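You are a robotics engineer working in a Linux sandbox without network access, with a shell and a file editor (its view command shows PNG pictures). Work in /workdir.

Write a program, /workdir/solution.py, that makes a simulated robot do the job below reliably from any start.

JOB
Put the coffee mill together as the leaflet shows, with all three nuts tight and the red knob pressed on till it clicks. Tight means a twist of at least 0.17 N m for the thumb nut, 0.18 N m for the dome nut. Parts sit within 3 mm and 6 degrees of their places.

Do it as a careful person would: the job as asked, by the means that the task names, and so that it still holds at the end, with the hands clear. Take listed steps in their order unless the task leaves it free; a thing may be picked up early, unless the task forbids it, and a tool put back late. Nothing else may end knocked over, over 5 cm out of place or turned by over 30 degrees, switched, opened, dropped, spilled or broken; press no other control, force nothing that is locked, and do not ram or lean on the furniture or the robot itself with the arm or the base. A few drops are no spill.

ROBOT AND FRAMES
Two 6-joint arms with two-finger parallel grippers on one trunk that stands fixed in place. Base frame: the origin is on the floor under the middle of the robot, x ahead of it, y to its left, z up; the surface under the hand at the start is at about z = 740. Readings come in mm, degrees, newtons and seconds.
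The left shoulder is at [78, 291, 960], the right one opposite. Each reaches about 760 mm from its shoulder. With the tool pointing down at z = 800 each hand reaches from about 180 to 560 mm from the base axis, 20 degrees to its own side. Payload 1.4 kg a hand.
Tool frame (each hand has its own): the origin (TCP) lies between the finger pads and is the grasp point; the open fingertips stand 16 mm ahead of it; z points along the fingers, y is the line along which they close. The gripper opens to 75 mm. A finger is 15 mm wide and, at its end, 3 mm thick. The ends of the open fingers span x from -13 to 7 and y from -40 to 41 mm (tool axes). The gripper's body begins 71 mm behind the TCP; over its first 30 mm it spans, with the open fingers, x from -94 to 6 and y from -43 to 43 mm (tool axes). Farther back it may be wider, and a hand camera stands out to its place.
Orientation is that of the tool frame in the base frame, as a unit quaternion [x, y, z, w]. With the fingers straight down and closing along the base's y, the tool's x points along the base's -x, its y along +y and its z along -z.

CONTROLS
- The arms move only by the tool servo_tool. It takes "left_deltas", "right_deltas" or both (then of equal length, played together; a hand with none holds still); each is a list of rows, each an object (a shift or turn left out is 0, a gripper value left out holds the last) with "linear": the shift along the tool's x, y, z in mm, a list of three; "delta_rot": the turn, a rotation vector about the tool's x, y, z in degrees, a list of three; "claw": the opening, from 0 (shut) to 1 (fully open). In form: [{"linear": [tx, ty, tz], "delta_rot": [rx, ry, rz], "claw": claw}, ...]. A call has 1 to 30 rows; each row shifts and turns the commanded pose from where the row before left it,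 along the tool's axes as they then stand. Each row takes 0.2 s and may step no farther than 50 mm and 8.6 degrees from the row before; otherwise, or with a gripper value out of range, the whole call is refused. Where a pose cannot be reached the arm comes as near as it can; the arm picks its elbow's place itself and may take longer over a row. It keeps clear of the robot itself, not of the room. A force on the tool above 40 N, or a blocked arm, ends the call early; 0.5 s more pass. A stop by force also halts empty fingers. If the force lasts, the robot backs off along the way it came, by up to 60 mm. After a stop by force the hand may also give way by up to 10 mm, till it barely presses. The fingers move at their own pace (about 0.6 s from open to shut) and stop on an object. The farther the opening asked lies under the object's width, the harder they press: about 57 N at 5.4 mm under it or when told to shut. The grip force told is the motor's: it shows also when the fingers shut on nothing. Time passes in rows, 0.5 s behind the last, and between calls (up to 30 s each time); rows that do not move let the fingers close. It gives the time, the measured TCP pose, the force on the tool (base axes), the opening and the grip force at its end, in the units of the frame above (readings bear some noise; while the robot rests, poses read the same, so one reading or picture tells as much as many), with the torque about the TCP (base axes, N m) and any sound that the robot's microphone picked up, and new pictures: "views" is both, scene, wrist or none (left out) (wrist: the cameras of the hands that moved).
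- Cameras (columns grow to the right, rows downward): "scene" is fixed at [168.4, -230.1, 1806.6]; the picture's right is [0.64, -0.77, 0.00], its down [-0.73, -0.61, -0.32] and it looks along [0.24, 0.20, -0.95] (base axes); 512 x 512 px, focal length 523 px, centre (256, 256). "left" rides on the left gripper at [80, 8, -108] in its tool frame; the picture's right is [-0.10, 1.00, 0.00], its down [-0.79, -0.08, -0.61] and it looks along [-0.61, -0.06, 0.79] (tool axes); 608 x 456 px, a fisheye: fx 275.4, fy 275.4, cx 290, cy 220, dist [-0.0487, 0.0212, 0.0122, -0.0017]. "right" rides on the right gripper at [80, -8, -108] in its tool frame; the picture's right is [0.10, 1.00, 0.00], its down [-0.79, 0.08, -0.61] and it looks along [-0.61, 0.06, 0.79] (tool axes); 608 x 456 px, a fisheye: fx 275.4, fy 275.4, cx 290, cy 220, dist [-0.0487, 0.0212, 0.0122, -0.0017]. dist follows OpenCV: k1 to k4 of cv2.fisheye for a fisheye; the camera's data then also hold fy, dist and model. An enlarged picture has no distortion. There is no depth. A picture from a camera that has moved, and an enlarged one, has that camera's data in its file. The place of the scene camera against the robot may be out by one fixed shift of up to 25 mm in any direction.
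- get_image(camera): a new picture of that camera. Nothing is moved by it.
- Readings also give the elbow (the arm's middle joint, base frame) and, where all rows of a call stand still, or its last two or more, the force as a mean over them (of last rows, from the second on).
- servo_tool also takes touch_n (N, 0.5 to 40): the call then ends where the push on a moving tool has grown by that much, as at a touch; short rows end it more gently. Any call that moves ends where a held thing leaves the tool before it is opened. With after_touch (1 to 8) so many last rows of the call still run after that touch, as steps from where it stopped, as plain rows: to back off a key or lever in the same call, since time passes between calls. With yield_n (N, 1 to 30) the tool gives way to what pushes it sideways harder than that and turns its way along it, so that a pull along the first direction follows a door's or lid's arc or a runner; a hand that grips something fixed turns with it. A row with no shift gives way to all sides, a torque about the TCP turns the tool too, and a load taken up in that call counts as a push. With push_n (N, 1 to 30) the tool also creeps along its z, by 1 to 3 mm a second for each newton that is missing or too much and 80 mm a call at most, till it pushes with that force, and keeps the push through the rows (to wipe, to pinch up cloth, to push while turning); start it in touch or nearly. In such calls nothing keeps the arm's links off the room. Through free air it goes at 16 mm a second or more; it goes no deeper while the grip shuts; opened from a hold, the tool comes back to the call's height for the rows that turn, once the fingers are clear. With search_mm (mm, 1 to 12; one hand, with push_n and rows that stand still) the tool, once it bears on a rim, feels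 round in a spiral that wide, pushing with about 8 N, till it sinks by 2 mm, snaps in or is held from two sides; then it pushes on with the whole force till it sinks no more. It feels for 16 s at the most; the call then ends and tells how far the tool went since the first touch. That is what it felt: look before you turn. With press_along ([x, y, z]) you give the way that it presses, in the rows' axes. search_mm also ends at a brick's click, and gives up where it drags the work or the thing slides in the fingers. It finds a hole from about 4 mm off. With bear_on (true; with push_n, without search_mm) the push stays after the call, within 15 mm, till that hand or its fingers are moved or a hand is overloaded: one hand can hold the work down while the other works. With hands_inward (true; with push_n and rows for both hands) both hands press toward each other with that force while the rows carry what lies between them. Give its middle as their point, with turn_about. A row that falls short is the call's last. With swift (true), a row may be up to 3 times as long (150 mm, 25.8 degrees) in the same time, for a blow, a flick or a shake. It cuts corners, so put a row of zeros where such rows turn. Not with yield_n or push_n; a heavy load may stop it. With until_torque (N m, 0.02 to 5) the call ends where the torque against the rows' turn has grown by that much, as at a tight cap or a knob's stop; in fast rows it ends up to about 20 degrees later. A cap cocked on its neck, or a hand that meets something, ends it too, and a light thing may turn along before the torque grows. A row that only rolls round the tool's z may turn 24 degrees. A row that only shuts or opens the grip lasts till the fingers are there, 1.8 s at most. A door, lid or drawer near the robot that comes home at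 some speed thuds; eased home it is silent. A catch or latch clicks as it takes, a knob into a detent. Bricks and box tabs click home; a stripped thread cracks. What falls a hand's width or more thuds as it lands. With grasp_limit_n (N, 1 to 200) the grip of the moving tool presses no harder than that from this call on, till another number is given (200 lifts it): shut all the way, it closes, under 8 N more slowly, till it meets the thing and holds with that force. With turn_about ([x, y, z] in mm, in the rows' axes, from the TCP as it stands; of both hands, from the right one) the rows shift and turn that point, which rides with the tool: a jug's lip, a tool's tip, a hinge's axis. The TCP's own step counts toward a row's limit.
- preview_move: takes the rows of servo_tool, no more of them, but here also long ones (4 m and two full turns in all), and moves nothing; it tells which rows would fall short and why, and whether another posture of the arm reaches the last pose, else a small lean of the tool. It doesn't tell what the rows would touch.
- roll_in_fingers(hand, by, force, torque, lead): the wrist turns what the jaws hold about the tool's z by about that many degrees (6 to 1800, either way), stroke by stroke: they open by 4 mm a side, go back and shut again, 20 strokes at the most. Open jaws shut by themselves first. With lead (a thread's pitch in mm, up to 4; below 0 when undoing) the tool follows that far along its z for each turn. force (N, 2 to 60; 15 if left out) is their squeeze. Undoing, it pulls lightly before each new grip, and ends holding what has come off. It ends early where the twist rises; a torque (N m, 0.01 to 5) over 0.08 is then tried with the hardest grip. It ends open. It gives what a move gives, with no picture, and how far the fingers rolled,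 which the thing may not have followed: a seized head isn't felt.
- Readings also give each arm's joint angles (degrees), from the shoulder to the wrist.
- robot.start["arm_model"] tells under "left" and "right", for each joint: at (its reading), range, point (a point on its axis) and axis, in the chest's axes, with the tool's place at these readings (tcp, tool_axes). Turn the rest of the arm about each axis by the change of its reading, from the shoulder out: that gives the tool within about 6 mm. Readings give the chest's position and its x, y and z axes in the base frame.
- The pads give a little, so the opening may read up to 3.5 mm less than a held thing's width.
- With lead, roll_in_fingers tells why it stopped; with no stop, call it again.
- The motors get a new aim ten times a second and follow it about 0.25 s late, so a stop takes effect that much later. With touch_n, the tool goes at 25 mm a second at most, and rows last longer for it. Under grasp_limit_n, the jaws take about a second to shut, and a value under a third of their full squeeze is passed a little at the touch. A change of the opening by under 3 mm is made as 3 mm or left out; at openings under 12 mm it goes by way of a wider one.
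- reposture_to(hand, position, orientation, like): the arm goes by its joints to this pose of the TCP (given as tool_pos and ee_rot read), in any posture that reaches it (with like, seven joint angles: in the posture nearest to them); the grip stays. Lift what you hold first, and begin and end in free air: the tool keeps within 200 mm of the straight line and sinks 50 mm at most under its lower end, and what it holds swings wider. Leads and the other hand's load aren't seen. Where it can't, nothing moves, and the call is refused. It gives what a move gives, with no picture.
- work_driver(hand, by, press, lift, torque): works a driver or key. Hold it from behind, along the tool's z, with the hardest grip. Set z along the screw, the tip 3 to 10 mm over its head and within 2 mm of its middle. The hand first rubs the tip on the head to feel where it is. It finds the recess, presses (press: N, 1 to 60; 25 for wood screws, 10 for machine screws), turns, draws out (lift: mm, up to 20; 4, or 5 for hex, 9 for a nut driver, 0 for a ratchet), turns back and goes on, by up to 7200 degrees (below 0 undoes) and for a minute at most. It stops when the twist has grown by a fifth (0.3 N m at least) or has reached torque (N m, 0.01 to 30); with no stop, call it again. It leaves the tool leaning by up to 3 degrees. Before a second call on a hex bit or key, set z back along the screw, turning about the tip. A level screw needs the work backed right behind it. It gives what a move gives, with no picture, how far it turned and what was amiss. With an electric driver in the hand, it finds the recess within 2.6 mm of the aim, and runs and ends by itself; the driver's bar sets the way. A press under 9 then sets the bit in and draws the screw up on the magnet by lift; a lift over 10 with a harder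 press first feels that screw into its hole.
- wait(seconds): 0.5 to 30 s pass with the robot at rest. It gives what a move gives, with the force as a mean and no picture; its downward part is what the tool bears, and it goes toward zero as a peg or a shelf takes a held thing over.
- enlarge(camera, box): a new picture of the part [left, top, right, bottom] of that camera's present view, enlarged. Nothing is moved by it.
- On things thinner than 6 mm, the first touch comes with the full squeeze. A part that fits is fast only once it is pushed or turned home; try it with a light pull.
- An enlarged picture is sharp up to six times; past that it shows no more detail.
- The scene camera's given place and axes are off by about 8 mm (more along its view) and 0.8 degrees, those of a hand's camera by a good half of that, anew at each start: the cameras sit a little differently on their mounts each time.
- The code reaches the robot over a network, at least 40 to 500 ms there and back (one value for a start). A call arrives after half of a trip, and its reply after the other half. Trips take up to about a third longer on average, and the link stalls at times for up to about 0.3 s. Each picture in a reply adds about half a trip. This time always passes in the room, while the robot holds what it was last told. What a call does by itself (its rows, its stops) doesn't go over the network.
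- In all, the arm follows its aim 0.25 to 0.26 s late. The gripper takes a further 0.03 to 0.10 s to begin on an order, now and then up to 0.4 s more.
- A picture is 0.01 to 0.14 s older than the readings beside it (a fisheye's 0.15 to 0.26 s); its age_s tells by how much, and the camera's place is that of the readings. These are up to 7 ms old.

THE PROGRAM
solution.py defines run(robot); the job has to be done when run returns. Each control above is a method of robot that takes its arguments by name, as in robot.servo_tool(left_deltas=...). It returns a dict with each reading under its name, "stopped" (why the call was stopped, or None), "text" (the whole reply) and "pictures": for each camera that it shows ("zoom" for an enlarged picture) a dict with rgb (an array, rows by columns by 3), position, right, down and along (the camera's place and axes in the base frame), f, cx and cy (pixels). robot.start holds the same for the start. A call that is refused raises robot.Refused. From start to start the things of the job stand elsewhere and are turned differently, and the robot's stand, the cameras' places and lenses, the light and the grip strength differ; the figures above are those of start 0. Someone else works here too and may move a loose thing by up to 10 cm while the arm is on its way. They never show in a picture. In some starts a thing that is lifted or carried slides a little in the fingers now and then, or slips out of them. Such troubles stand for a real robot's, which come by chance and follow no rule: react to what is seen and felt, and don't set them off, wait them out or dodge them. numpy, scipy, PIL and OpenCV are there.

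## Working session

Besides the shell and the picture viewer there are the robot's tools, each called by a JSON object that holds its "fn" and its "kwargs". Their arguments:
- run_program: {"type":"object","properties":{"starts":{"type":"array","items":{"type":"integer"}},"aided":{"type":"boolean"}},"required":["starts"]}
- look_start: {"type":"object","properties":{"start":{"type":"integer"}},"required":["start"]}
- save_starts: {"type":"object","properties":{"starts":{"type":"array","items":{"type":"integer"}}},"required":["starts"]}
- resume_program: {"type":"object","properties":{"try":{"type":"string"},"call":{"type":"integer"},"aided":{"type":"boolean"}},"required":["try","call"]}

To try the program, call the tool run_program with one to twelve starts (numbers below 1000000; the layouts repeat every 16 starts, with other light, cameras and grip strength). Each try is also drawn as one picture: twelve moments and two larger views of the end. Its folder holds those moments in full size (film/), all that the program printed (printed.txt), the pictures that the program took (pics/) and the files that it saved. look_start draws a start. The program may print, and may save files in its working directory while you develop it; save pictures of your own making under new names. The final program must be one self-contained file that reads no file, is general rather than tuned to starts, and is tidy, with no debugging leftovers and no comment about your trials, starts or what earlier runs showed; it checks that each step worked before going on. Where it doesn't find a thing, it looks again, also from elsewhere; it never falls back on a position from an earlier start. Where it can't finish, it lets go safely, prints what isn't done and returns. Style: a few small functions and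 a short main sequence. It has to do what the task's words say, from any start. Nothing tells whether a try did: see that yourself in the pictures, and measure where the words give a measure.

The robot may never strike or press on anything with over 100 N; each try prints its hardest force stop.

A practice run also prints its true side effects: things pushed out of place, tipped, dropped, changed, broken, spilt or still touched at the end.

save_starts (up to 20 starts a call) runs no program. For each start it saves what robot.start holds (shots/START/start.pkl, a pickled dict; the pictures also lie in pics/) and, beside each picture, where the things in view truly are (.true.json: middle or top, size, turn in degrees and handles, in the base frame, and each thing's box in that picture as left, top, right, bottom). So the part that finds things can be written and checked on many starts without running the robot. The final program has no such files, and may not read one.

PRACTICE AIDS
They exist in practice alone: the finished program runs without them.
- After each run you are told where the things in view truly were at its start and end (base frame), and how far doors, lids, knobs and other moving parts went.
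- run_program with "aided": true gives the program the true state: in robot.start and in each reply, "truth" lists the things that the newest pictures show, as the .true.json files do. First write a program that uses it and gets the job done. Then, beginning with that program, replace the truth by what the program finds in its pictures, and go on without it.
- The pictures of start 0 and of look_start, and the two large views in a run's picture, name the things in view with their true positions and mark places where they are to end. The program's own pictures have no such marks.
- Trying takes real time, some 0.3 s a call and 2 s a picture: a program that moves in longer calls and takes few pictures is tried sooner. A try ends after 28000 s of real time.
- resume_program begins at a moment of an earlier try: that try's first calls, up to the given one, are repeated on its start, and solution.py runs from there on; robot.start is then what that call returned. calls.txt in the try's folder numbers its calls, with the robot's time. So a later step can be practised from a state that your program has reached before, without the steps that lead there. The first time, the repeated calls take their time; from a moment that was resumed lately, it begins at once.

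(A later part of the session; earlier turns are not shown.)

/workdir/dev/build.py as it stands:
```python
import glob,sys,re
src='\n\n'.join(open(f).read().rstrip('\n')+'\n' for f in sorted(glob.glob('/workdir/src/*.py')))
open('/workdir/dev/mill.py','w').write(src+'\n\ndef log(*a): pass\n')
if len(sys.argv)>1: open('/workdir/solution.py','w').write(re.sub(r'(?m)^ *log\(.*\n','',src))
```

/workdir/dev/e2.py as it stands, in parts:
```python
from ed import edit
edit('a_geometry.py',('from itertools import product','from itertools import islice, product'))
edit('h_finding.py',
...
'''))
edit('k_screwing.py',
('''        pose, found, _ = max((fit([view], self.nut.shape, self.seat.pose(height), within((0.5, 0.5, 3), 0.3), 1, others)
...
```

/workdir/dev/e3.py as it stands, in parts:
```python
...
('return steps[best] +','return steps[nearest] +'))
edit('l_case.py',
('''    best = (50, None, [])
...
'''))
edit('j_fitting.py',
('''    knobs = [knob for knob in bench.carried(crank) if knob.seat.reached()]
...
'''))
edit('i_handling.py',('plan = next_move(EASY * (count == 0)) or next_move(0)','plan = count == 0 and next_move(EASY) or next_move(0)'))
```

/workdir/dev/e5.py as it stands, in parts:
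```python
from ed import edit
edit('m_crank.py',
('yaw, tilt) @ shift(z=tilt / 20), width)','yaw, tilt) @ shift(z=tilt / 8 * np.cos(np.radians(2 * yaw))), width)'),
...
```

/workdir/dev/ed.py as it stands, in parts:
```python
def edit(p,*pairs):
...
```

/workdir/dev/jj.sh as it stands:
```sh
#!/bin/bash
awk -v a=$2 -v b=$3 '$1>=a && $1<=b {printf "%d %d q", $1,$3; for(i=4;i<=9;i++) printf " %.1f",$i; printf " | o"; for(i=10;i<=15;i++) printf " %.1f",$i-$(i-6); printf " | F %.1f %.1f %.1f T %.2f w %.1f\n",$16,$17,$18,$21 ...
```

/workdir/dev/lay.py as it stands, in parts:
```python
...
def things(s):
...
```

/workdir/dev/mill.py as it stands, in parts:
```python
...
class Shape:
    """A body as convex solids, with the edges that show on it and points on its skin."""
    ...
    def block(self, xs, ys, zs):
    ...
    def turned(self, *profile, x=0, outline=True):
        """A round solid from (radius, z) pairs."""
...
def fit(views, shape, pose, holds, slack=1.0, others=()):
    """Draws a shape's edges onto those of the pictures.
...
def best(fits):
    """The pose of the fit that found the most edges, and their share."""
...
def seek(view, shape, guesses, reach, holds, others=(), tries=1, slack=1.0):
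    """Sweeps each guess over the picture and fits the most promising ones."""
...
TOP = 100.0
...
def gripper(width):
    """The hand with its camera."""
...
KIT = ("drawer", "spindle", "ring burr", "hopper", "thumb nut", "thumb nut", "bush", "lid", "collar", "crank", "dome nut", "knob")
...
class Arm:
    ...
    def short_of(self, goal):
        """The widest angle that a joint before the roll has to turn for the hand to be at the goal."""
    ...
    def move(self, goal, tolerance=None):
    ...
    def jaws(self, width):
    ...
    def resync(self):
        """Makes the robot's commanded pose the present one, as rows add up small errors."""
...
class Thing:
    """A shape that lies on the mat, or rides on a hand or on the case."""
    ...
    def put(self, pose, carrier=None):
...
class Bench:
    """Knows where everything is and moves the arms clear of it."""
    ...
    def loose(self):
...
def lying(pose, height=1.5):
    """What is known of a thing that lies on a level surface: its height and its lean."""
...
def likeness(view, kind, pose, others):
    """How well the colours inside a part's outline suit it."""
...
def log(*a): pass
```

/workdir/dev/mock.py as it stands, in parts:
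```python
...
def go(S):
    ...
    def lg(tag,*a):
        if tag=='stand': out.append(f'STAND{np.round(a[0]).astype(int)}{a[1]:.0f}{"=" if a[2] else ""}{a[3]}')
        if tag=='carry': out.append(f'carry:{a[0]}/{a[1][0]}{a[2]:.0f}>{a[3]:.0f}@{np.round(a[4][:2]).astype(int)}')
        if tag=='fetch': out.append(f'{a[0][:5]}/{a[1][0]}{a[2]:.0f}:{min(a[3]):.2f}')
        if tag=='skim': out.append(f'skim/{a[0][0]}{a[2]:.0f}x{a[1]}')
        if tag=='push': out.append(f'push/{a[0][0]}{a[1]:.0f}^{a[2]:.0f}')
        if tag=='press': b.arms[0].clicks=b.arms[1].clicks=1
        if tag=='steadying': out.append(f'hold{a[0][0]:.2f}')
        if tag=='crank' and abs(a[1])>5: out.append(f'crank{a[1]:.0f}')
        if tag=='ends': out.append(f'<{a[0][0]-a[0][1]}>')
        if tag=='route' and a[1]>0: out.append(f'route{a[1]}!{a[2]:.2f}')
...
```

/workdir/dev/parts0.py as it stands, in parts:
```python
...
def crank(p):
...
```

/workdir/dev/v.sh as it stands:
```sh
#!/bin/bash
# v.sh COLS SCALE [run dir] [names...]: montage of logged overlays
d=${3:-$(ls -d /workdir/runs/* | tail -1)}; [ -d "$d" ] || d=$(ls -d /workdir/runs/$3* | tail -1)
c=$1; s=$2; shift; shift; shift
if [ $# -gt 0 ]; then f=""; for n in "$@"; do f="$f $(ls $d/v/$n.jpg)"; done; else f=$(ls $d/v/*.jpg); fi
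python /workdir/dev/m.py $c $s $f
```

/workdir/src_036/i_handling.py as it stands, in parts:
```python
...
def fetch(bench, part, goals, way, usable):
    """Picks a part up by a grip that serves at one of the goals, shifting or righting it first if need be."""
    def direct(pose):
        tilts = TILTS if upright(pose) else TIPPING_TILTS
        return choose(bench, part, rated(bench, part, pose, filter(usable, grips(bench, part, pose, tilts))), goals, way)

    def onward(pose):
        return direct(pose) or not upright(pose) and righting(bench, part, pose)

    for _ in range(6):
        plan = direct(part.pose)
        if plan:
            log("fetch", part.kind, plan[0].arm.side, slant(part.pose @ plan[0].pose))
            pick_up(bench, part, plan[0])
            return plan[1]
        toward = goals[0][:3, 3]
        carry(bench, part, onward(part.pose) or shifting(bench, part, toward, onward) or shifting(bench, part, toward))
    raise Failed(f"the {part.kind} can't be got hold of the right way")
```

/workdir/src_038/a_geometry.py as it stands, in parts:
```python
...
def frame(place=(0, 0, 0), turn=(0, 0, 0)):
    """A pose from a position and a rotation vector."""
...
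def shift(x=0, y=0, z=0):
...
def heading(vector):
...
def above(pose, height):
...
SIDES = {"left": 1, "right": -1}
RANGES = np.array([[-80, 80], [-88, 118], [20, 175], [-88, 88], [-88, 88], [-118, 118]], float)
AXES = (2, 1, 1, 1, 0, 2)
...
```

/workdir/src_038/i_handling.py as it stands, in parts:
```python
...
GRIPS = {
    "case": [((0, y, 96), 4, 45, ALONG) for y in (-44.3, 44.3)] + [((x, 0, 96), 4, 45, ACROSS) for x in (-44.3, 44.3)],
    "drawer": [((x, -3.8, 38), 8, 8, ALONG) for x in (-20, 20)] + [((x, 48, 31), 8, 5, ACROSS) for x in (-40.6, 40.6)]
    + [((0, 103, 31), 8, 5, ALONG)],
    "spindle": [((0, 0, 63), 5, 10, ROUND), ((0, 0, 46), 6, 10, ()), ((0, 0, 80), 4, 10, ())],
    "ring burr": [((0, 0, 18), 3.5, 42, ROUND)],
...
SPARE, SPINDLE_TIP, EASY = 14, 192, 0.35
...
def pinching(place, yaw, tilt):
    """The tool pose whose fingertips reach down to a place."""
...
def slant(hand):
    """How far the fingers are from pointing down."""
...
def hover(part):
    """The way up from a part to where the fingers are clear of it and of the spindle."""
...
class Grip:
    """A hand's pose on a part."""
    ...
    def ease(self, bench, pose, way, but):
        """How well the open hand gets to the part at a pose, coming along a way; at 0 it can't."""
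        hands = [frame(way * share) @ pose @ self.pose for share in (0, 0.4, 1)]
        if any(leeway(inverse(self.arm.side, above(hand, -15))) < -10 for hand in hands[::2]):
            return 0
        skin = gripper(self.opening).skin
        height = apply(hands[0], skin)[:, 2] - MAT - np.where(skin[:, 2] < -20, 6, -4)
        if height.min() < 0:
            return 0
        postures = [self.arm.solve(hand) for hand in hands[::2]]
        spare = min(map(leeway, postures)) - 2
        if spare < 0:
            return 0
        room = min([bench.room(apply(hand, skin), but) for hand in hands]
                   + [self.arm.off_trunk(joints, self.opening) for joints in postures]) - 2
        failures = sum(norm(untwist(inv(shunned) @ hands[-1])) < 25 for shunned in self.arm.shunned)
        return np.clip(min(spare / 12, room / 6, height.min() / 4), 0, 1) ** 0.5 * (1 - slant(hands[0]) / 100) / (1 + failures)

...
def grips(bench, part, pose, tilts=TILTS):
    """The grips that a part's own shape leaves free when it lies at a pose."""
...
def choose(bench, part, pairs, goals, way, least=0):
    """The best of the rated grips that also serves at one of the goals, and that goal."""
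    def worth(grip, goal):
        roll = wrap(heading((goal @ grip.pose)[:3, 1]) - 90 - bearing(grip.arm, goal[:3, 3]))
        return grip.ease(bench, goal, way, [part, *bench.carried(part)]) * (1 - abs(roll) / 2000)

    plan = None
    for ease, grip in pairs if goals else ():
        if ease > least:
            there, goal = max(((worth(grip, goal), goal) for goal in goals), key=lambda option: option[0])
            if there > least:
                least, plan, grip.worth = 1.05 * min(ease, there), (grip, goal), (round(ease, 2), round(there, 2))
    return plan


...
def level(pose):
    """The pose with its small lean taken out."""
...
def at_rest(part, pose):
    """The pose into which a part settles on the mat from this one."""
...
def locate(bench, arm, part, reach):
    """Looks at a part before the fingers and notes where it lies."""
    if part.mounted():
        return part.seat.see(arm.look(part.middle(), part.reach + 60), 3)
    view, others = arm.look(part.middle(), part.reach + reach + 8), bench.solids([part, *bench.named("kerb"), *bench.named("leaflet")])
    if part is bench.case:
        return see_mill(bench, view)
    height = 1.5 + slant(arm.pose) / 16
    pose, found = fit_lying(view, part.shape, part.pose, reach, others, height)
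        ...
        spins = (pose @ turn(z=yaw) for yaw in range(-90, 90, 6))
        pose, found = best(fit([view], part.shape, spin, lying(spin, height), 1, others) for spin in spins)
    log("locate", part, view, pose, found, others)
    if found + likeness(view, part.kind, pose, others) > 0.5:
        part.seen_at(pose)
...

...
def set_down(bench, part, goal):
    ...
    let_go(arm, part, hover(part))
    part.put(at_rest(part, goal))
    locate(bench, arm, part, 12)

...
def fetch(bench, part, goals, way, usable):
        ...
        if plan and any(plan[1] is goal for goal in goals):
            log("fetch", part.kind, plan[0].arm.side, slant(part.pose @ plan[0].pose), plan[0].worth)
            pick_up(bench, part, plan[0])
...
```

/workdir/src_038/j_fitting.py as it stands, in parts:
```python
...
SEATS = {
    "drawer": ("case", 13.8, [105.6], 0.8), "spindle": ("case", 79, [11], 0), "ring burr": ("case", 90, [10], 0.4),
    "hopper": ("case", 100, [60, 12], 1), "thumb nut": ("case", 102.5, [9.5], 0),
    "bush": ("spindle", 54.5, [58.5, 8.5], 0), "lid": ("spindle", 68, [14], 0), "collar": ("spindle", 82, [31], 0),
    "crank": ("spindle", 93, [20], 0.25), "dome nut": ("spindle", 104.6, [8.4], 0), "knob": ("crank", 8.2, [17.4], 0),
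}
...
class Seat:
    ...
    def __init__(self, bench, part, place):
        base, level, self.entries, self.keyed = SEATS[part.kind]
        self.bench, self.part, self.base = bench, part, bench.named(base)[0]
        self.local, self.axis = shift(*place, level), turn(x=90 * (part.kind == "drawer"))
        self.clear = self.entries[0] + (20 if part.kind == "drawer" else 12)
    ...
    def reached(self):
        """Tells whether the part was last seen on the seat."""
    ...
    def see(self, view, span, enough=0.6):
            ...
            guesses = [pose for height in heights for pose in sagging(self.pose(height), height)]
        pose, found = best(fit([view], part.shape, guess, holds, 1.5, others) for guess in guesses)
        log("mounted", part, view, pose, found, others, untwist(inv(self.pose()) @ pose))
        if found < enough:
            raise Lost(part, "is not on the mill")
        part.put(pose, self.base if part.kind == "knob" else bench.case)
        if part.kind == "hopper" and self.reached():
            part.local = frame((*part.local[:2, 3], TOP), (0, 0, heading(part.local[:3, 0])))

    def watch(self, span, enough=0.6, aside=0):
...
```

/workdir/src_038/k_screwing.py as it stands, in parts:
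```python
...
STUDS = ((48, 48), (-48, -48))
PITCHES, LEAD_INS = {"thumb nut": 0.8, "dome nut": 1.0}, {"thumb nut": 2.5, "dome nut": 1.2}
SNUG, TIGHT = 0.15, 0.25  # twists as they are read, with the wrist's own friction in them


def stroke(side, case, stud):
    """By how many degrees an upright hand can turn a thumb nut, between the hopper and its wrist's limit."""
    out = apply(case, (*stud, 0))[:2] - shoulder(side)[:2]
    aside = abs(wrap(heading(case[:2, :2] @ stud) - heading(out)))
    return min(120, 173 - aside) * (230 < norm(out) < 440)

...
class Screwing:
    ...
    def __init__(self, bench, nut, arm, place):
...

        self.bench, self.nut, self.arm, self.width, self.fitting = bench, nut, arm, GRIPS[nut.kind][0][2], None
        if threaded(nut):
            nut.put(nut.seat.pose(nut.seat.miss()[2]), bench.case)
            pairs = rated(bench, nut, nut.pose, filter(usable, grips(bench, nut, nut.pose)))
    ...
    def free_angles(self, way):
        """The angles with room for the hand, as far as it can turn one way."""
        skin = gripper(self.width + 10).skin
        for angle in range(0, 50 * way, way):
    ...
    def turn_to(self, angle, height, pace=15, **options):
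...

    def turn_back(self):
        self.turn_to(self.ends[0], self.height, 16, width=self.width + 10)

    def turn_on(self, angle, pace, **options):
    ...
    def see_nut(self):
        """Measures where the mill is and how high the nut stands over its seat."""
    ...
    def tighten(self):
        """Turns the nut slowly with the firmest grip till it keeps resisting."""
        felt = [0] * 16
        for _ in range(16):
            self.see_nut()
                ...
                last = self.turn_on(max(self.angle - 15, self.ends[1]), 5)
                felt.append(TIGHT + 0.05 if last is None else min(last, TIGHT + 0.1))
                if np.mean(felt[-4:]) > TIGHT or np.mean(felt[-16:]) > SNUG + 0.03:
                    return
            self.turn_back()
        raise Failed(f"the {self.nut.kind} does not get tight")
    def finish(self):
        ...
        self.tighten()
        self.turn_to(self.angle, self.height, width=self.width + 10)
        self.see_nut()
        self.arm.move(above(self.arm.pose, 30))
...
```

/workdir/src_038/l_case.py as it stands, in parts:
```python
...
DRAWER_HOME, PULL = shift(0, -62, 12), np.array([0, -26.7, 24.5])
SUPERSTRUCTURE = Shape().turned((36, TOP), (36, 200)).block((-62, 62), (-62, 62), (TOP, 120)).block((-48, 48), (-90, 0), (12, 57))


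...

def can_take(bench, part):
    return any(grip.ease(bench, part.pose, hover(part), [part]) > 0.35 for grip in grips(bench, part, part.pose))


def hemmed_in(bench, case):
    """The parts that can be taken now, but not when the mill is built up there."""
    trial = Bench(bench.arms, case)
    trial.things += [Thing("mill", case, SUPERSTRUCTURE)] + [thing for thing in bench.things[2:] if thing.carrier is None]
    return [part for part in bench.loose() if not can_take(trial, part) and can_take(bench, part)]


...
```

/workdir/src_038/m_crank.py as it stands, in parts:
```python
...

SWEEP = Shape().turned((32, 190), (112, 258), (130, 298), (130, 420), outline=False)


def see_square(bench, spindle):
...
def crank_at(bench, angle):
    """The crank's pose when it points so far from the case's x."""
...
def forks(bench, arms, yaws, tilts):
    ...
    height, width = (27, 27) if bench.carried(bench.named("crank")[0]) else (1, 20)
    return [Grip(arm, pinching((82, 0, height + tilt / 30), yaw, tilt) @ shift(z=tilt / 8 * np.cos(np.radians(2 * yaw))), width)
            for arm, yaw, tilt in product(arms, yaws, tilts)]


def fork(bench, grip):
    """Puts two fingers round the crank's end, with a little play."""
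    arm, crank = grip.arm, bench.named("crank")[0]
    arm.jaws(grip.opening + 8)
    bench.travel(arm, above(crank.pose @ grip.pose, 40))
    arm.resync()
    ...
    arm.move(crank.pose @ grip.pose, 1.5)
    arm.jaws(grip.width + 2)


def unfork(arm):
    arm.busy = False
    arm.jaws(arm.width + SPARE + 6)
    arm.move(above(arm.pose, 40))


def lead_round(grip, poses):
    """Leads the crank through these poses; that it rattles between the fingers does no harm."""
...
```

```bash
cd /workdir/dev; ./v.sh 4 0.8 038_start32 290 293 296 299 302 324 327 317; ./jj.sh 038_start32 905 942; ./jj.sh 038_start32 998 1019
```

```text
905 -1 q 54.8 15.8 94.0 69.2 -0.0 108.4 | o 0.0 0.7 -0.4 0.4 -0.2 0.0 | F -0.6 0.2 -0.8 T -0.03 w 36.4
906 -1 q 54.8 15.7 94.2 69.0 -0.1 108.4 | o -0.0 0.8 -0.6 0.6 -0.1 0.1 | F -0.5 -0.5 -0.6 T 0.04 w 36.4
908 -1 q 41.4 16.4 94.0 69.8 0.2 -108.2 | o -0.0 0.2 -0.0 0.3 -0.4 -0.0 | F -0.9 0.8 0.6 T 0.00 w 24.9
909 -1 q 54.6 15.7 94.3 69.1 0.1 108.6 | o 0.0 0.6 -0.5 0.5 -0.2 -0.0 | F -2.2 -3.5 -1.8 T 0.00 w 36.1
910 -1 q 41.6 16.2 94.3 69.5 0.1 -108.1 | o -0.2 0.4 -0.2 0.4 -0.3 -0.1 | F -0.4 -0.2 0.0 T 0.00 w 25.5
911 -1 q 54.8 15.9 93.9 69.1 0.1 108.3 | o -0.1 0.5 0.1 0.3 -0.2 0.2 | F -0.6 -0.9 0.1 T 0.00 w 35.6
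912 -1 q 41.6 16.0 94.3 69.5 0.0 -108.0 | o -0.2 0.6 -0.1 0.3 -0.2 -0.2 | F -0.7 -0.3 1.0 T 0.00 w 24.9
913 -1 q 54.7 15.6 94.3 69.2 -0.0 108.6 | o -0.1 0.7 -0.2 0.2 -0.1 -0.0 | F -2.1 -1.9 -1.7 T 0.00 w 35.8
914 -1 q 41.5 16.3 94.2 69.5 0.1 -108.1 | o -0.1 0.4 0.2 0.2 -0.3 -0.1 | F 1.1 1.1 1.0 T 0.02 w 25.5
915 -1 q 54.8 15.6 94.5 68.9 0.0 108.6 | o -0.2 0.8 -0.3 0.3 -0.1 -0.1 | F -1.2 -1.8 -0.1 T 0.00 w 36.4
916 -1 q 54.9 15.5 94.6 68.8 -0.1 108.6 | o -0.2 0.9 -0.4 0.4 -0.0 -0.0 | F -0.3 -0.2 -0.2 T 0.00 w 36.4
918 -1 q 41.5 16.3 94.5 69.2 0.3 -107.8 | o -0.1 0.3 0.2 0.2 -0.4 -0.3 | F -2.0 -1.2 0.3 T 0.03 w 24.9
919 -1 q 54.8 15.8 94.6 68.6 -0.2 108.2 | o -0.1 0.4 -0.1 0.4 0.0 0.4 | F -1.3 -1.3 0.0 T -0.01 w 35.8
920 -1 q 41.5 16.4 94.6 69.0 0.4 -107.9 | o -0.1 0.1 0.2 0.3 -0.5 -0.2 | F -1.3 -2.2 -0.6 T 0.02 w 25.5
921 -1 q 54.7 15.7 94.9 68.5 -0.0 108.4 | o -0.1 0.6 -0.3 0.3 -0.1 0.2 | F -1.2 0.1 -0.5 T -0.03 w 36.4
922 -1 q 41.6 16.3 95.0 68.7 0.3 -108.1 | o -0.2 0.3 -0.1 0.4 -0.4 -0.0 | F 1.3 0.7 0.9 T 0.06 w 24.9
923 -1 q 54.8 15.9 94.9 68.2 -0.0 108.4 | o -0.2 0.4 -0.1 0.4 -0.1 0.2 | F -0.1 -0.3 1.3 T -0.05 w 35.8
924 -1 q 41.5 16.3 95.1 68.4 0.2 -107.7 | o -0.1 0.3 -0.1 0.7 -0.3 -0.5 | F 0.8 1.6 0.6 T 0.10 w 25.5
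925 -1 q 54.7 15.9 94.9 68.2 0.0 108.4 | o -0.0 0.5 -0.1 0.4 -0.1 0.1 | F 0.5 -0.5 0.2 T 0.00 w 35.6
926 -1 q 54.7 15.9 94.9 68.2 0.0 108.5 | o -0.1 0.5 -0.1 0.4 -0.1 0.1 | F -0.3 0.4 0.3 T 0.01 w 35.6
928 -1 q 41.2 16.5 95.0 68.3 0.6 -107.3 | o -0.1 0.3 0.0 0.7 -0.7 -0.6 | F 0.6 1.1 1.4 T 0.10 w 24.9
929 -1 q 54.1 15.8 95.2 68.3 0.3 108.8 | o 0.2 0.6 -0.3 0.3 -0.3 -0.1 | F -1.5 -2.1 0.4 T 0.00 w 36.1
930 -1 q 40.9 16.5 94.9 69.3 -0.4 -107.2 | o 0.2 0.3 0.2 -0.4 0.4 -0.7 | F -1.5 -1.4 -0.5 T 0.13 w 24.1
931 -1 q 54.7 16.3 94.4 62.4 1.5 109.5 | o -0.4 0.1 0.5 6.1 -1.5 -0.7 | F 0.7 3.4 -1.6 T -0.02 w 35.6
932 -1 q 40.9 16.4 95.1 69.3 -0.7 -107.6 | o 0.2 0.3 -0.0 -0.4 0.6 -0.4 | F -1.4 -0.7 1.4 T 0.01 w 23.5
933 -1 q 54.4 16.1 94.3 62.5 1.5 109.5 | o -0.1 0.3 0.7 6.0 -1.5 -0.7 | F 0.8 2.4 0.3 T -0.04 w 35.3
934 -1 q 40.8 16.2 95.3 69.1 -0.7 -107.5 | o 0.3 0.6 -0.3 -0.2 0.6 -0.5 | F -0.3 -0.6 1.0 T 0.07 w 23.2
935 -1 q 54.4 16.3 94.5 62.0 1.6 109.7 | o -0.1 0.1 0.5 6.4 -1.6 -1.0 | F 0.5 2.8 -1.0 T -0.05 w 35.8
936 -1 q 54.5 16.2 94.5 61.3 1.7 109.7 | o -0.2 0.2 0.5 7.1 -1.7 -0.9 | F 0.3 0.0 0.2 T 0.01 w 36.1
938 -1 q 41.0 15.6 95.5 69.1 -0.9 -107.9 | o 0.3 0.6 -0.4 0.0 0.5 -0.2 | F -1.2 -2.2 0.7 T 0.04 w 23.2
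939 -1 q 55.1 15.4 94.6 62.9 2.0 109.5 | o -0.6 0.5 0.4 5.7 -2.4 -0.9 | F -0.4 1.1 -0.6 T -0.03 w 36.1
940 -1 q 55.2 15.5 94.3 62.5 2.1 109.4 | o -0.7 0.4 0.7 6.1 -2.5 -0.8 | F -0.3 1.3 -1.6 T -0.06 w 36.1
942 -1 q 55.2 15.6 94.3 63.1 1.5 109.3 | o -0.4 0.6 0.4 5.7 -2.2 -0.9 | F 0.7 3.2 0.8 T 0.03 w 36.1
998 1 q -20.3 -4.4 145.8 -24.0 -67.4 -27.2 | o -0.1 0.5 0.2 -0.4 -0.3 -0.1 | F 1.6 -0.1 2.4 T 0.02 w 42.3
999 1 q -20.3 -3.6 146.0 -23.1 -67.5 -28.0 | o -0.3 -0.5 -0.4 0.2 0.2 -0.1 | F 0.6 -0.8 -1.4 T 0.02 w 42.3
1000 1 q -20.5 4.6 150.8 -36.9 -67.6 -26.9 | o 0.1 -0.1 -0.5 -0.4 0.0 -0.3 | F -0.5 -1.0 -3.0 T 0.01 w 42.3
1001 1 q -20.5 4.6 150.8 -37.0 -67.7 -26.9 | o 0.1 -0.1 -0.5 -0.3 0.1 -0.3 | F 0.9 -1.3 -3.3 T 0.01 w 22.4
1003 -1 q 55.6 16.8 94.1 62.9 0.8 109.6 | o -0.5 0.0 0.3 5.7 -1.4 -0.8 | F 0.0 3.0 -1.6 T -0.04 w 35.8
1004 -1 q 55.7 16.8 94.1 62.3 1.0 109.5 | o -0.6 -0.0 0.4 6.4 -1.6 -0.7 | F 0.2 0.1 -0.8 T -0.05 w 36.1
1006 -1 q 41.2 17.1 95.0 69.4 -1.3 -107.7 | o 0.4 0.2 -0.3 -0.3 0.6 -0.4 | F 0.4 -1.9 -0.6 T 0.07 w 23.2
1007 -1 q 55.0 16.5 94.7 61.8 0.5 109.6 | o -0.2 -0.2 0.8 6.2 -1.3 -0.8 | F 1.0 3.5 -0.5 T -0.07 w 36.1
1008 -1 q 41.2 17.3 94.8 69.5 -1.5 -107.5 | o 0.4 -0.1 -0.1 -0.5 0.8 -0.5 | F 1.5 -0.7 0.8 T 0.05 w 23.2
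1009 -1 q 55.1 16.4 94.8 62.0 1.0 109.7 | o -0.3 -0.0 0.7 6.0 -1.8 -0.9 | F 1.3 4.6 1.6 T -0.07 w 35.8
1010 -1 q 41.3 17.3 94.8 69.4 -1.4 -107.7 | o 0.2 -0.0 -0.1 -0.4 0.6 -0.4 | F -0.8 -0.6 0.8 T 0.00 w 24.9
1011 -1 q 55.3 16.1 95.1 62.0 1.1 109.8 | o -0.6 0.3 0.5 5.9 -1.9 -1.0 | F -0.1 1.9 -2.2 T -0.03 w 35.6
1012 -1 q 55.4 16.1 95.0 61.3 1.3 109.8 | o -0.6 0.3 0.5 6.6 -2.1 -1.1 | F -0.2 0.8 -0.7 T 0.00 w 35.8
1014 -1 q 55.3 16.1 94.8 62.2 0.5 109.5 | o -0.5 0.3 0.7 5.7 -1.5 -1.0 | F -1.2 -0.9 -0.7 T 0.03 w 35.6
1015 1 q -20.6 4.5 150.4 -36.5 -67.8 -27.0 | o 0.1 0.0 -0.1 -0.8 0.2 -0.2 | F 3.0 1.2 1.6 T -0.07 w 22.4
1016 1 q -20.5 4.6 150.2 -36.4 -68.1 -27.2 | o -0.1 0.0 0.5 -0.5 0.4 0.3 | F 0.9 0.1 1.6 T 0.00 w 36.4
1017 1 q -20.2 -3.2 146.1 -25.6 -68.0 -26.1 | o 0.2 0.1 0.3 -0.1 -0.1 -0.7 | F 1.5 -1.0 -0.8 T 0.01 w 36.4
1018 -1 q 55.4 16.2 94.6 61.8 0.7 109.4 | o -0.6 0.2 0.9 6.1 -1.6 -0.9 | F -1.3 -0.3 0.5 T -0.06 w 35.8
1019 -1 q 55.4 16.0 94.5 61.3 0.2 109.9 | o -0.1 0.2 0.3 0.9 0.3 -0.4 | F 0.1 2.2 0.7 T 0.09 w 49.0
```

View /workdir/dev/m.png

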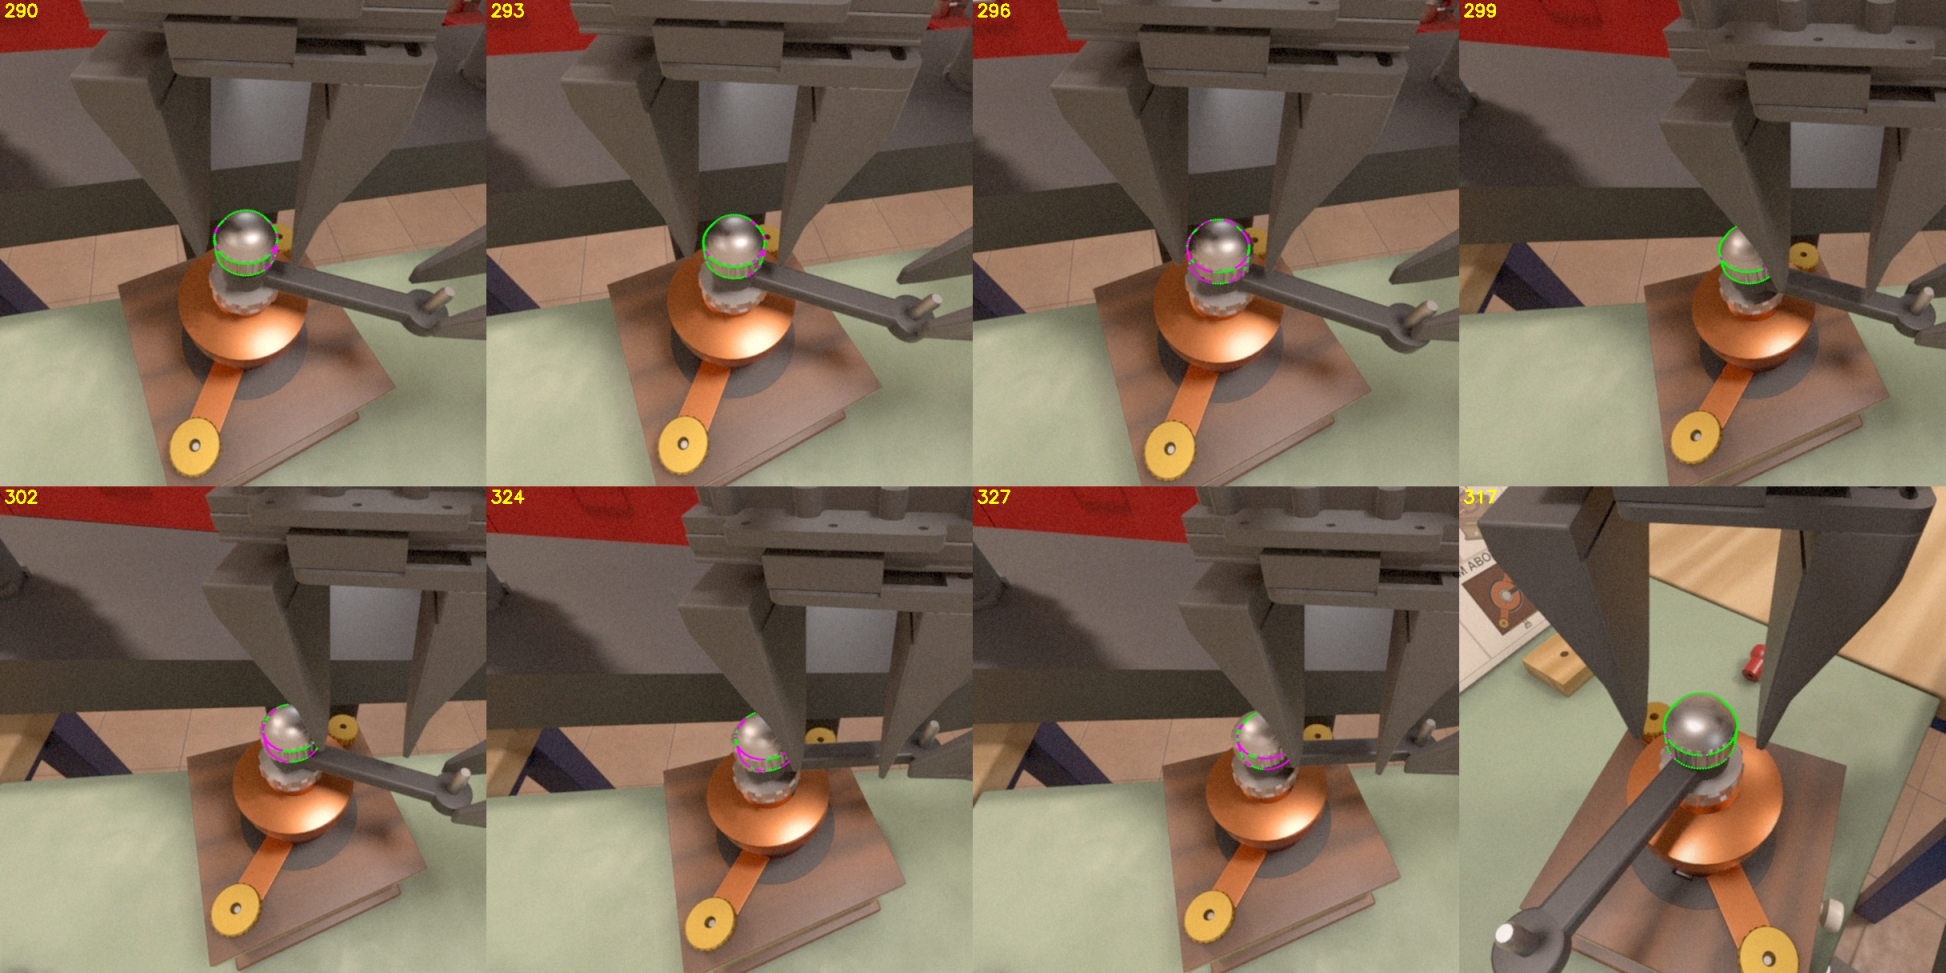

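```bash
cd /workdir/dev; cat > p1.py <<'EOF'
from ed import edit
edit('k_screwing.py',
('''PITCHES, LEAD_INS = {"thumb nut": 0.8, "dome nut": 1.0}, {"thumb nut": 2.5, "dome nut": 1.2}
SNUG, TIGHT = 0.15, 0.25  # twists as they are read, with the wrist's own friction in them
''','''PITCHES, LEAD_INS = {"thumb nut": 0.8, "dome nut": 1.0}, {"thumb nut": 2.5, "dome nut": 1.2}
SLACKS = {"thumb nut": 10, "dome nut": 20}  # by how much the fingers open to turn back
SNUG, TIGHT = 0.15, 0.19  # twists as they are read


def is_tight(felt):
    """Tells whether the last twists are over the limit by more than the wrist's friction can account for."""
    return any(np.mean(felt[-count:]) > TIGHT + 0.2 / count ** 0.5 for count in range(1, len(felt) + 1))
'''),
('''        self.bench, self.nut, self.arm, self.width, self.fitting = bench, nut, arm, GRIPS[nut.kind][0][2], None
''','''        self.bench, self.nut, self.arm, self.width, self.fitting = bench, nut, arm, GRIPS[nut.kind][0][2], None
        self.opening = self.width + SLACKS[nut.kind]
'''),
('skin = gripper(self.width + 10).skin','skin = gripper(self.opening).skin'),
('''    def turn_back(self):
        self.turn_to(self.ends[0], self.height, 16, width=self.width + 10)
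''','''    def release(self):
        """Opens the fingers; that the crank then springs back in the other hand does no harm."""
        with suppress(Slipped):
            self.arm.jaws(self.opening)

    def turn_back(self):
        """Turns the open fingers back, and lifts them over the nut if they have caught on it."""
        self.release()
        self.turn_to(self.ends[0], self.height, 16, width=self.opening)
        hand = self.hand(self.angle, self.height)
        if self.arm.short_of(hand) > 4:
            log("caught", self.arm.short_of(hand))
            self.arm.move(above(self.arm.pose, 24))
            self.arm.move(above(hand, 24), 3)
            self.arm.move(hand)
'''),
('felt = [0] * 16\n','felt = []\n'),
('''                felt.append(TIGHT + 0.05 if last is None else min(last, TIGHT + 0.1))
                if np.mean(felt[-4:]) > TIGHT or np.mean(felt[-16:]) > SNUG + 0.03:
                    return
''','''                felt.append(TIGHT + 0.1 if last is None else last)
                if is_tight(felt):
                    return
'''),
('''        self.turn_to(self.angle, self.height, width=self.width + 10)
        self.see_nut()''','''        self.release()
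        self.turn_to(self.angle, self.height, width=self.opening)
        self.see_nut()'''),
)
edit('m_crank.py',
('''    return [Grip(arm, pinching((82, 0, height + tilt / 30), yaw, tilt) @ shift(z=tilt / 8 * np.cos(np.radians(2 * yaw))), width)
            for arm, yaw, tilt in product(arms, yaws, tilts)]
''','''    hands = [pinching((82, 0, height + (tilt / 24) ** 2), yaw, tilt) @ shift(z=(tilt / 20) ** 2 * np.cos(np.radians(2 * yaw)))
             for yaw, tilt in product(yaws, tilts)]
    return [Grip(arm, hand, width) for arm, hand in product(arms, hands)]
'''),
('''    arm.busy = False
    arm.jaws(arm.width + SPARE + 6)
''','''    arm.busy = False
    arm.resync()
    arm.jaws(arm.width + SPARE + 6)
'''),
('''        fork(bench, grip)
        lead_round(grip, [crank_at(bench, step) for step in np.linspace(angle, angle + by * share, int(abs(by * share) / 5) + 2)])
        crank.put(crank_at(bench, angle + by * share), bench.case)
''','''        fork(bench, grip)
        end = angle + by * share + PLAY * np.sign(by)
        lead_round(grip, [crank_at(bench, step) for step in np.linspace(angle, end, int(abs(end - angle) / 5) + 2)])
        crank.put(crank_at(bench, end), bench.case)
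'''),
('''(130, 420), outline=False)
''','''(130, 420), outline=False)
PLAY = 0.7  # by how many degrees the crank trails the fingers that lead it
'''),
)
edit('i_handling.py',
('''                least, plan, grip.worth = 1.05 * min(ease, there), (grip, goal), (round(ease, 2), round(there, 2))
''','''                least, plan = 1.05 * min(ease, there), (grip, goal)
'''),
(', slant(part.pose @ plan[0].pose), plan[0].worth)',', slant(part.pose @ plan[0].pose))'),
('''        pose, found = best(fit([view], part.shape, spin, lying(spin, height), 1, others) for spin in spins)
''','''        fits = [fit([view], part.shape, spin, lying(spin, height), 1, others) for spin in spins]
        pose, found = best([(pose, found + 0.04), *fits])
'''),
('if found + likeness(view, part.kind, pose, others) > 0.5:','if found + likeness(view, part.kind, pose, others) / 3 > 0.48:'),
('''    part.put(at_rest(part, goal))
    locate(bench, arm, part, 12)''','''    part.put(at_rest(part, goal))
    locate(bench, arm, part, 20)'''),
)
edit('j_fitting.py',
('''        pose, found = best(fit([view], part.shape, guess, holds, 1.5, others) for guess in guesses)
''','''        pose, found = best(fit([view], part.shape, guess, holds, 1.5, others) for guess in guesses)
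        if found < 0.6 and part.kind != "drawer":
            pose, found = best([(pose, found), seek(view, part.shape, guesses, 3, holds, others, 3)])
'''),
('''        if part.kind == "hopper" and self.reached():
            part.local = frame((*part.local[:2, 3], TOP), (0, 0, heading(part.local[:3, 0])))
''','''        if part.kind in ("spindle", "hopper") and self.reached():
            part.local = above(level(part.local) if part.kind == "hopper" else part.local, self.local[2, 3] - part.local[2, 3])
'''),
('''        base, level, self.entries, self.keyed = SEATS[part.kind]''','''        base, height, self.entries, self.keyed = SEATS[part.kind]'''),
('shift(*place, level)','shift(*place, height)'),
)
edit('a_geometry.py',('[-88, 88], [-88, 88], [-118, 118]','[-88, 88], [-82, 82], [-118, 118]'))
edit('l_case.py',
('''SUPERSTRUCTURE = Shape().turned((36, TOP), (36, 200)).block((-62, 62), (-62, 62), (TOP, 120)).block((-48, 48), (-90, 0), (12, 57))
''','''BUILT_UP = Shape().turned((42, TOP), (42, 205)).block((-73, 73), (-73, 73), (60, 124)).block((-48, 48), (-92, 0), (12, 57))
BUILT_UP.block((0, 98), (-16, 16), (166, 204))
'''),
('''def can_take(bench, part):
    return any(grip.ease(bench, part.pose, hover(part), [part]) > 0.35 for grip in grips(bench, part, part.pose))
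''','''def can_take(bench, part, least=EASY):
    return any(grip.ease(bench, part.pose, hover(part), [part]) > least for grip in grips(bench, part, part.pose))
'''),
('''    trial = Bench(bench.arms, case)
    trial.things += [Thing("mill", case, SUPERSTRUCTURE)] + [thing for thing in bench.things[2:] if thing.carrier is None]
    return [part for part in bench.loose() if not can_take(trial, part) and can_take(bench, part)]
''','''    bare, built = Bench(bench.arms, case), Bench(bench.arms, case)
    bare.things += [thing for thing in bench.things[2:] if thing.carrier is None]
    built.things = bare.things + [Thing("mill", case, BUILT_UP)]
    return [part for part in bench.loose()
            if not can_take(bare if part.kind in KIT[:2] else built, part) and can_take(bench, part)]
'''),
("def can_take(bench, part, least=EASY):","def can_take(bench, part):"),
("[part]) > least for grip in grips(bench, part, part.pose))","[part]) > EASY for grip in grips(bench, part, part.pose))"),
)
EOF
python p1.py; python build.py; sed -i 's/:{min(a\[3\]):.2f}//' mock.py; sed -i "s/if tag=='steadying': out.append(f'hold{a\[0\]\[0\]:.2f}')/if tag=='steadying': out.append(f'hold{a[0][0]:.2f}')\n        if tag=='forked': out.append(f'fork{a[0]:.0f}^{a[1][4]:.0f}')/" mock.py
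python - <<'EOF'
from ed import edit
edit('m_crank.py',('''    arm.jaws(grip.width + 2)
''','''    arm.jaws(grip.width + 2)
    log("forked", slant(arm.pose), arm.joints)
'''))
EOF
for r in ../runs/038_start*; do echo -n "${r: -2}: "; grep -E "checkpoint (5|6|10|11) " $r/log.txt | awk '{printf "%s:%s ",$3,$4}'; echo; done
(python mock.py 'range(0,8)' c > mock0.txt 2>&1 &) ; sleep 3; (python mock.py 'range(8,16)' c > mock1.txt 2>&1 &)
```

```text
32: 5:475 6:612 10:780 11:1152 
33: 5:560 6:658 10:845 11:960 
34: 5:401 6:500 10:684 11:887 
37: 5:443 6:544 10:718 11:902 
39: 5:399 6:531 10:683 11:882 
40: 5:586 6:673 10:807 11:927 
41: 5:485 6:616 10:789 11:902 
42: 5:390 6:529 10:668 11:837 
43: 5:556 6:725 10:866 11:999 
44: 5:517 6:614 10:860 11:965 
45: 5:449 6:589 10:735 11:824 
47: 5:488 6:618 10:780 11:917 
```

```bash
cd /workdir/dev; sed -n 1,95p ../src/b_vision.py; cat ../src/e_calibration.py ../src/g_survey.py; python build.py; python - <<'EOF'
import re,glob
src='\n\n'.join(open(f).read().rstrip('\n')+'\n' for f in sorted(glob.glob('/workdir/src/*.py')))
s=re.sub(r'(?m)^ *log\(.*\n','',src); open('/tmp/clean.py','w').write(s)
L=s.split('\n'); print(len(L), sum(len(l)>120 for l in L), sum(len(l)>130 for l in L), max(map(len,L)))
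EOF
python -m pyflakes /tmp/clean.py; python -m pylint --version
```

```text
# ---------------------------------------------------------------- shapes and pictures

class Shape:
    """A body as convex solids, with the edges that show on it and points on its skin."""

    def __init__(self, step=1.5, rough=0):
        """step: the spacing of its edge points; rough: how far the true edges stray from them."""
        self.step, self.rough, self.solids, self.cones, self.rims = step, rough, [], [], []
        self.points, self.ways, self.skin = np.zeros((3, 0, 3))

    def solid(self, corners):
        corners = np.array(corners, float)
        hull = ConvexHull(corners)
        self.solids.append(np.unique(hull.equations.round(5), axis=0))
        shares = np.array([(i, j, 12 - i - j) for i in range(13) for j in range(13 - i)]) / 12
        skin = np.vstack([corners, (shares @ corners[hull.simplices]).reshape(-1, 3)])
        self.skin = np.r_[self.skin, skin[np.unique(np.round(skin / 7), axis=0, return_index=True)[1]]]
        return self

    def edge(self, points, ways):
        self.points, self.ways = np.r_[self.points, points], np.r_[self.ways, ways]
        return self

    def marks(self, length):
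        count = int(length / self.step) + 1
        return (np.arange(count)[:, None] + 0.5) / count

    def line(self, *corners):
        for a, b in zip(np.array(corners[:-1], float), np.array(corners[1:], float)):
            shares = self.marks(norm(b - a))
            self.edge(a + shares * (b - a), 0 * shares + unit(b - a))
        return self

    def ring(self, radius, z, x=0, arc=(0, 360)):
        first, span = np.radians([arc[0], arc[1] - arc[0]])
        a = first + span * self.marks(max(radius, 2 * self.step) * span)
        return self.edge(np.c_[x + radius * np.cos(a), radius * np.sin(a), z + 0 * a],
                         np.c_[-np.sin(a), np.cos(a), 0 * a])

    def square(self, xs, ys, z):
        return self.line(*[(xs[i], ys[j], z) for i, j in ((0, 0), (1, 0), (1, 1), (0, 1), (0, 0))])

    def block(self, xs, ys, zs):
        return self.solid([(x, y, z) for x in xs for y in ys for z in zs])

    def box(self, xs, ys, zs):
        for x, y in ((x, y) for x in xs for y in ys):
            self.line((x, y, zs[0]), (x, y, zs[1]))
        return self.block(xs, ys, zs).square(xs, ys, zs[0]).square(xs, ys, zs[1])

    def turned(self, *profile, x=0, outline=True):
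        """A round solid from (radius, z) pairs."""
        for (r0, z0), (r1, z1) in zip(profile, profile[1:] if outline else ()):
            self.cones.append((np.array([x, 0., z0]), np.array([x, 0., z1]), r0, r1))
        return self.solid([(x + r * np.cos(a), r * np.sin(a), z)
                           for r, z in profile for a in np.radians(range(0, 360, 15))])

    def rounded(self, *profile):
        """A smooth round solid, of which only the silhouette shows."""
        normals = np.r_[[(0, -1)], unit(np.diff(profile, axis=0)) @ [[0, -1], [1, 0]], [(0, 1)]]
        self.rims += [(Shape(self.step).ring(*corner), *pair) for corner, *pair in zip(profile, normals, normals[1:])]
        return self.turned(*profile)

    def add(self, other, pose=np.eye(4)):
        self.solids += other.placed(pose)
        self.cones += [(apply(pose, a), apply(pose, b), *radii) for a, b, *radii in other.cones]
        self.skin = np.r_[self.skin, apply(pose, other.skin)]
        return self.edge(apply(pose, other.points), other.ways @ pose[:3, :3].T)

    def placed(self, pose):
        back = inv(pose)
        return [planes @ back for planes in self.solids]

    def middle(self):
        return (self.skin.min(0) + self.skin.max(0)) / 2

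    def radius(self):
        return norm(self.skin - self.middle(), axis=1).max()

    def outline(self, eye):
        """The edges and the silhouette lines of the round solids, as seen from eye."""
        points, ways = [self.points], [self.ways]
        for a, b, r0, r1 in self.cones:
            axis, shares = unit(b - a), self.marks(norm(b - a))
            height = (eye - a) @ axis
            out = eye - a - height * axis
            cosine = (r0 + (r1 - r0) * height / norm(b - a)) / norm(out)
            for sine in np.sqrt(1 - cosine ** 2) * np.array([1, -1]) if abs(cosine) < 1 else ():
                side = cosine * unit(out) + sine * np.cross(axis, unit(out))
                low, high = a + r0 * side, b + r1 * side
                points.append(low + shares * (high - low))
                ways.append(0 * shares + unit(high - low))
        for rim, below, above in self.rims:
            sights = eye - rim.points
            sights = np.c_[(sights[:, :2] * unit(rim.points[:, :2])).sum(1), sights[:, 2]]
# ---------------------------------------------------------------- calibration on the case

CASE = SHAPES["case"]
FREE = within(25, 6)


class Calibration:
    """A Kalman filter over both arms' errors and the case's place on the mat."""

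    def __init__(self, arms, case):
        self.arms = arms
        self.state = np.r_[USUAL_ERRORS, USUAL_ERRORS, case[:2, 3], heading(case[:3, 0])]
        self.spread = np.diag(np.r_[ERROR_SPREAD, ERROR_SPREAD, 30, 30, 5] ** 2.0)
        self.publish()

    def publish(self):
        for k, arm in enumerate(self.arms):
            arm.errors = self.state[30 * k:30 * k + 30]
        self.pose = on_mat(*self.state[60:])

    def correct(self, view):
        """Puts an earlier picture's camera where it is now known to have been."""
        camera = view.arm.camera(view.joints, view.flank)
        view.screens, view.camera = [planes @ view.camera @ inv(camera) for planes in view.screens], camera

    def search(self, view):
        """Looks for the case in a picture, as far round as the filter is unsure, and learns from it."""
        self.correct(view)
        first = 30 * self.arms.index(view.arm)
        guesses = [view.camera @ inv(view.arm.camera(view.joints, view.flank, state[first:first + 30])) @ on_mat(*state[60:])
                   for state in np.random.default_rng(0).multivariate_normal(self.state, 2 * self.spread, 60)]
        pose = seek(view, CASE, guesses, 40, FREE, tries=6, slack=2.5)[0]
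        pose, found, information = fit([view], CASE, pose, FREE, 2)
        log("sighting", view.arm.side, found, untwist(inv(self.pose) @ pose))
        return [(view, self.learn(view, pose, information))] if found > 0.6 else []

    def learn(self, view, case, information):
        """Takes in a sighting of the case; gives where it is seen by the corrected camera."""
        middle, seen = frame(CASE.middle()), inv(view.camera) @ case
        used = np.r_[np.arange(30) + 30 * self.arms.index(view.arm), 60, 61, 62]

        def miss(x):
            camera = view.arm.camera(view.joints, view.flank, x[:30]) @ twist(x[33:])
            return untwist(inv(camera @ seen @ middle) @ on_mat(*x[30:33]) @ middle)

        state = self.state
        for _ in range(2):
            x = np.r_[state[used], np.zeros(6)]
            rates, rows = slopes(miss, x), np.zeros((6, 63))
            rows[:, used] = rates[:, :33]
            noise = inv(information) + rates[:, 33:] @ inv(within(0.5, 0.17)) @ rates[:, 33:].T
            surprise = miss(x) + rows @ (self.state - state)
            expected = rows @ self.spread @ rows.T + noise
            expected += noise * max(0, surprise @ inv(expected) @ surprise / 15 - 1)
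            gain = self.spread @ rows.T @ inv(expected)
            state = self.state - gain @ surprise
        self.state, self.spread = state, self.spread - gain @ rows @ self.spread
        self.publish()
        self.correct(view)
        return view.camera @ seen
# ---------------------------------------------------------------- finding the case

def spot_case(views):
    """Searches wide pictures for the case; a quarter turn is left open."""
    guesses = [on_mat(x, y, yaw) for x in (300, 430, 560) for y in (-170, 0, 170) for yaw in range(0, 90, 10)]
    return best(seek(view, CASE, guesses, 85, within(15, 3), tries=6, slack=3.5) for view in views)[0]


def see_case(view, guess, others=(), shape=CASE):
    """Fits the case near a rough guess."""
    middle = frame(apply(guess, CASE.middle()))
    sight = unit(middle[:3, 3] - view.camera[:3, 3])
    guesses = [middle @ frame(sight * depth, sight * roll) @ inv(middle) @ guess
               for roll in (-5, -2.5, 0, 2.5, 5) for depth in (-14, 0, 14)]
    pose = seek(view, shape, guesses, 45, FREE, others, tries=4, slack=2)[0]
    return fit([view], shape, pose, FREE, 2, others)


def facing(sightings):
    """By how many quarter turns the case was taken wrongly, judged by its studs, slots and front."""
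    def score(view, case):
        _, pixels, normals = view.edges(FRONT, case, CASE.placed(case))
        miss, clear = view.match(pixels, normals, 2) if len(pixels) else np.zeros((2, 0))
        return fit([view], CASE, case, FREE, 0.5)[1] + (clear * (abs(miss) < 2) - 0.45).sum() / len(FRONT.points)

    return max((0, 90, 180, 270), key=lambda yaw: sum(score(view, case @ turn(z=yaw)) for view, case in sightings))


def case_views(arm, calibration):
    """Looks at the case from all round, as far as the arm reaches."""
    sightings = []
    for aside, tilt in ((0, 35), (0, 52), (-40, 40), (-45, 22), (-85, 22), (0, 15), (45, 22), (85, 22), (40, 40)):
        middle = apply(calibration.pose, (0, 0, 65))
        pose = pointing(middle, bearing(arm, middle) + aside, tilt) @ shift(z=-190)
        if leeway(arm.solve(pose)) > 4 and gap(apply(pose, gripper(OPEN).skin), TRUNK.solids) > 25:
            arm.follow(swing(arm.joints, arm.solve(pose)))
            sightings += calibration.search(arm.look(middle, 135))
    return sightings


def calibrate_from(arms, post):
    """Spots the case from a lookout and calibrates the arms on it; gives its pose."""
    views, sightings = [], []
    for arm in arms:
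        arm.follow(swing(arm.joints, lookout(arm)))
    for arm in arms:
        for joints in (lookout(arm), lookout(arm, 5, 300), lookout(arm, *post)):
            arm.follow(swing(arm.joints, joints))
            views.append(arm.look())
        arm.follow(swing(arm.joints, lookout(arm)))
        arm.find_fingers(views[-3:])
    views = views[2::3]
    calibration = Calibration(arms, spot_case(views))
    for view in views:
        calibration.search(view)
    for arm in arms:
        sightings += case_views(arm, calibration)
        arm.follow(swing(arm.joints, lookout(arm)))
    if len(sightings) < 4 or len({view.arm for view, _ in sightings}) < 2:
        raise Failed("the case was not found")
    right_way = turn(z=facing(sightings))
    fits = [(view, *see_case(view, case @ right_way)) for view, case in sightings]
    calibration = Calibration(arms, calibration.pose @ right_way)
    for view, case, found, information in fits:
        if found > 0.88 * np.median([fitted[2] for fitted in fits if fitted[0].arm is view.arm]):
            calibration.learn(view, case, information)
    return calibration.pose


def calibrate(arms):
    for post in ((35, 330), (50, 300), (15, 330)):
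        with suppress(Failed, ValueError):
            return calibrate_from(arms, post)
    raise Failed("the case was not found")
2533 37 6 138
python3.13: No module named pyflakes
python3.13: No module named pylint
```

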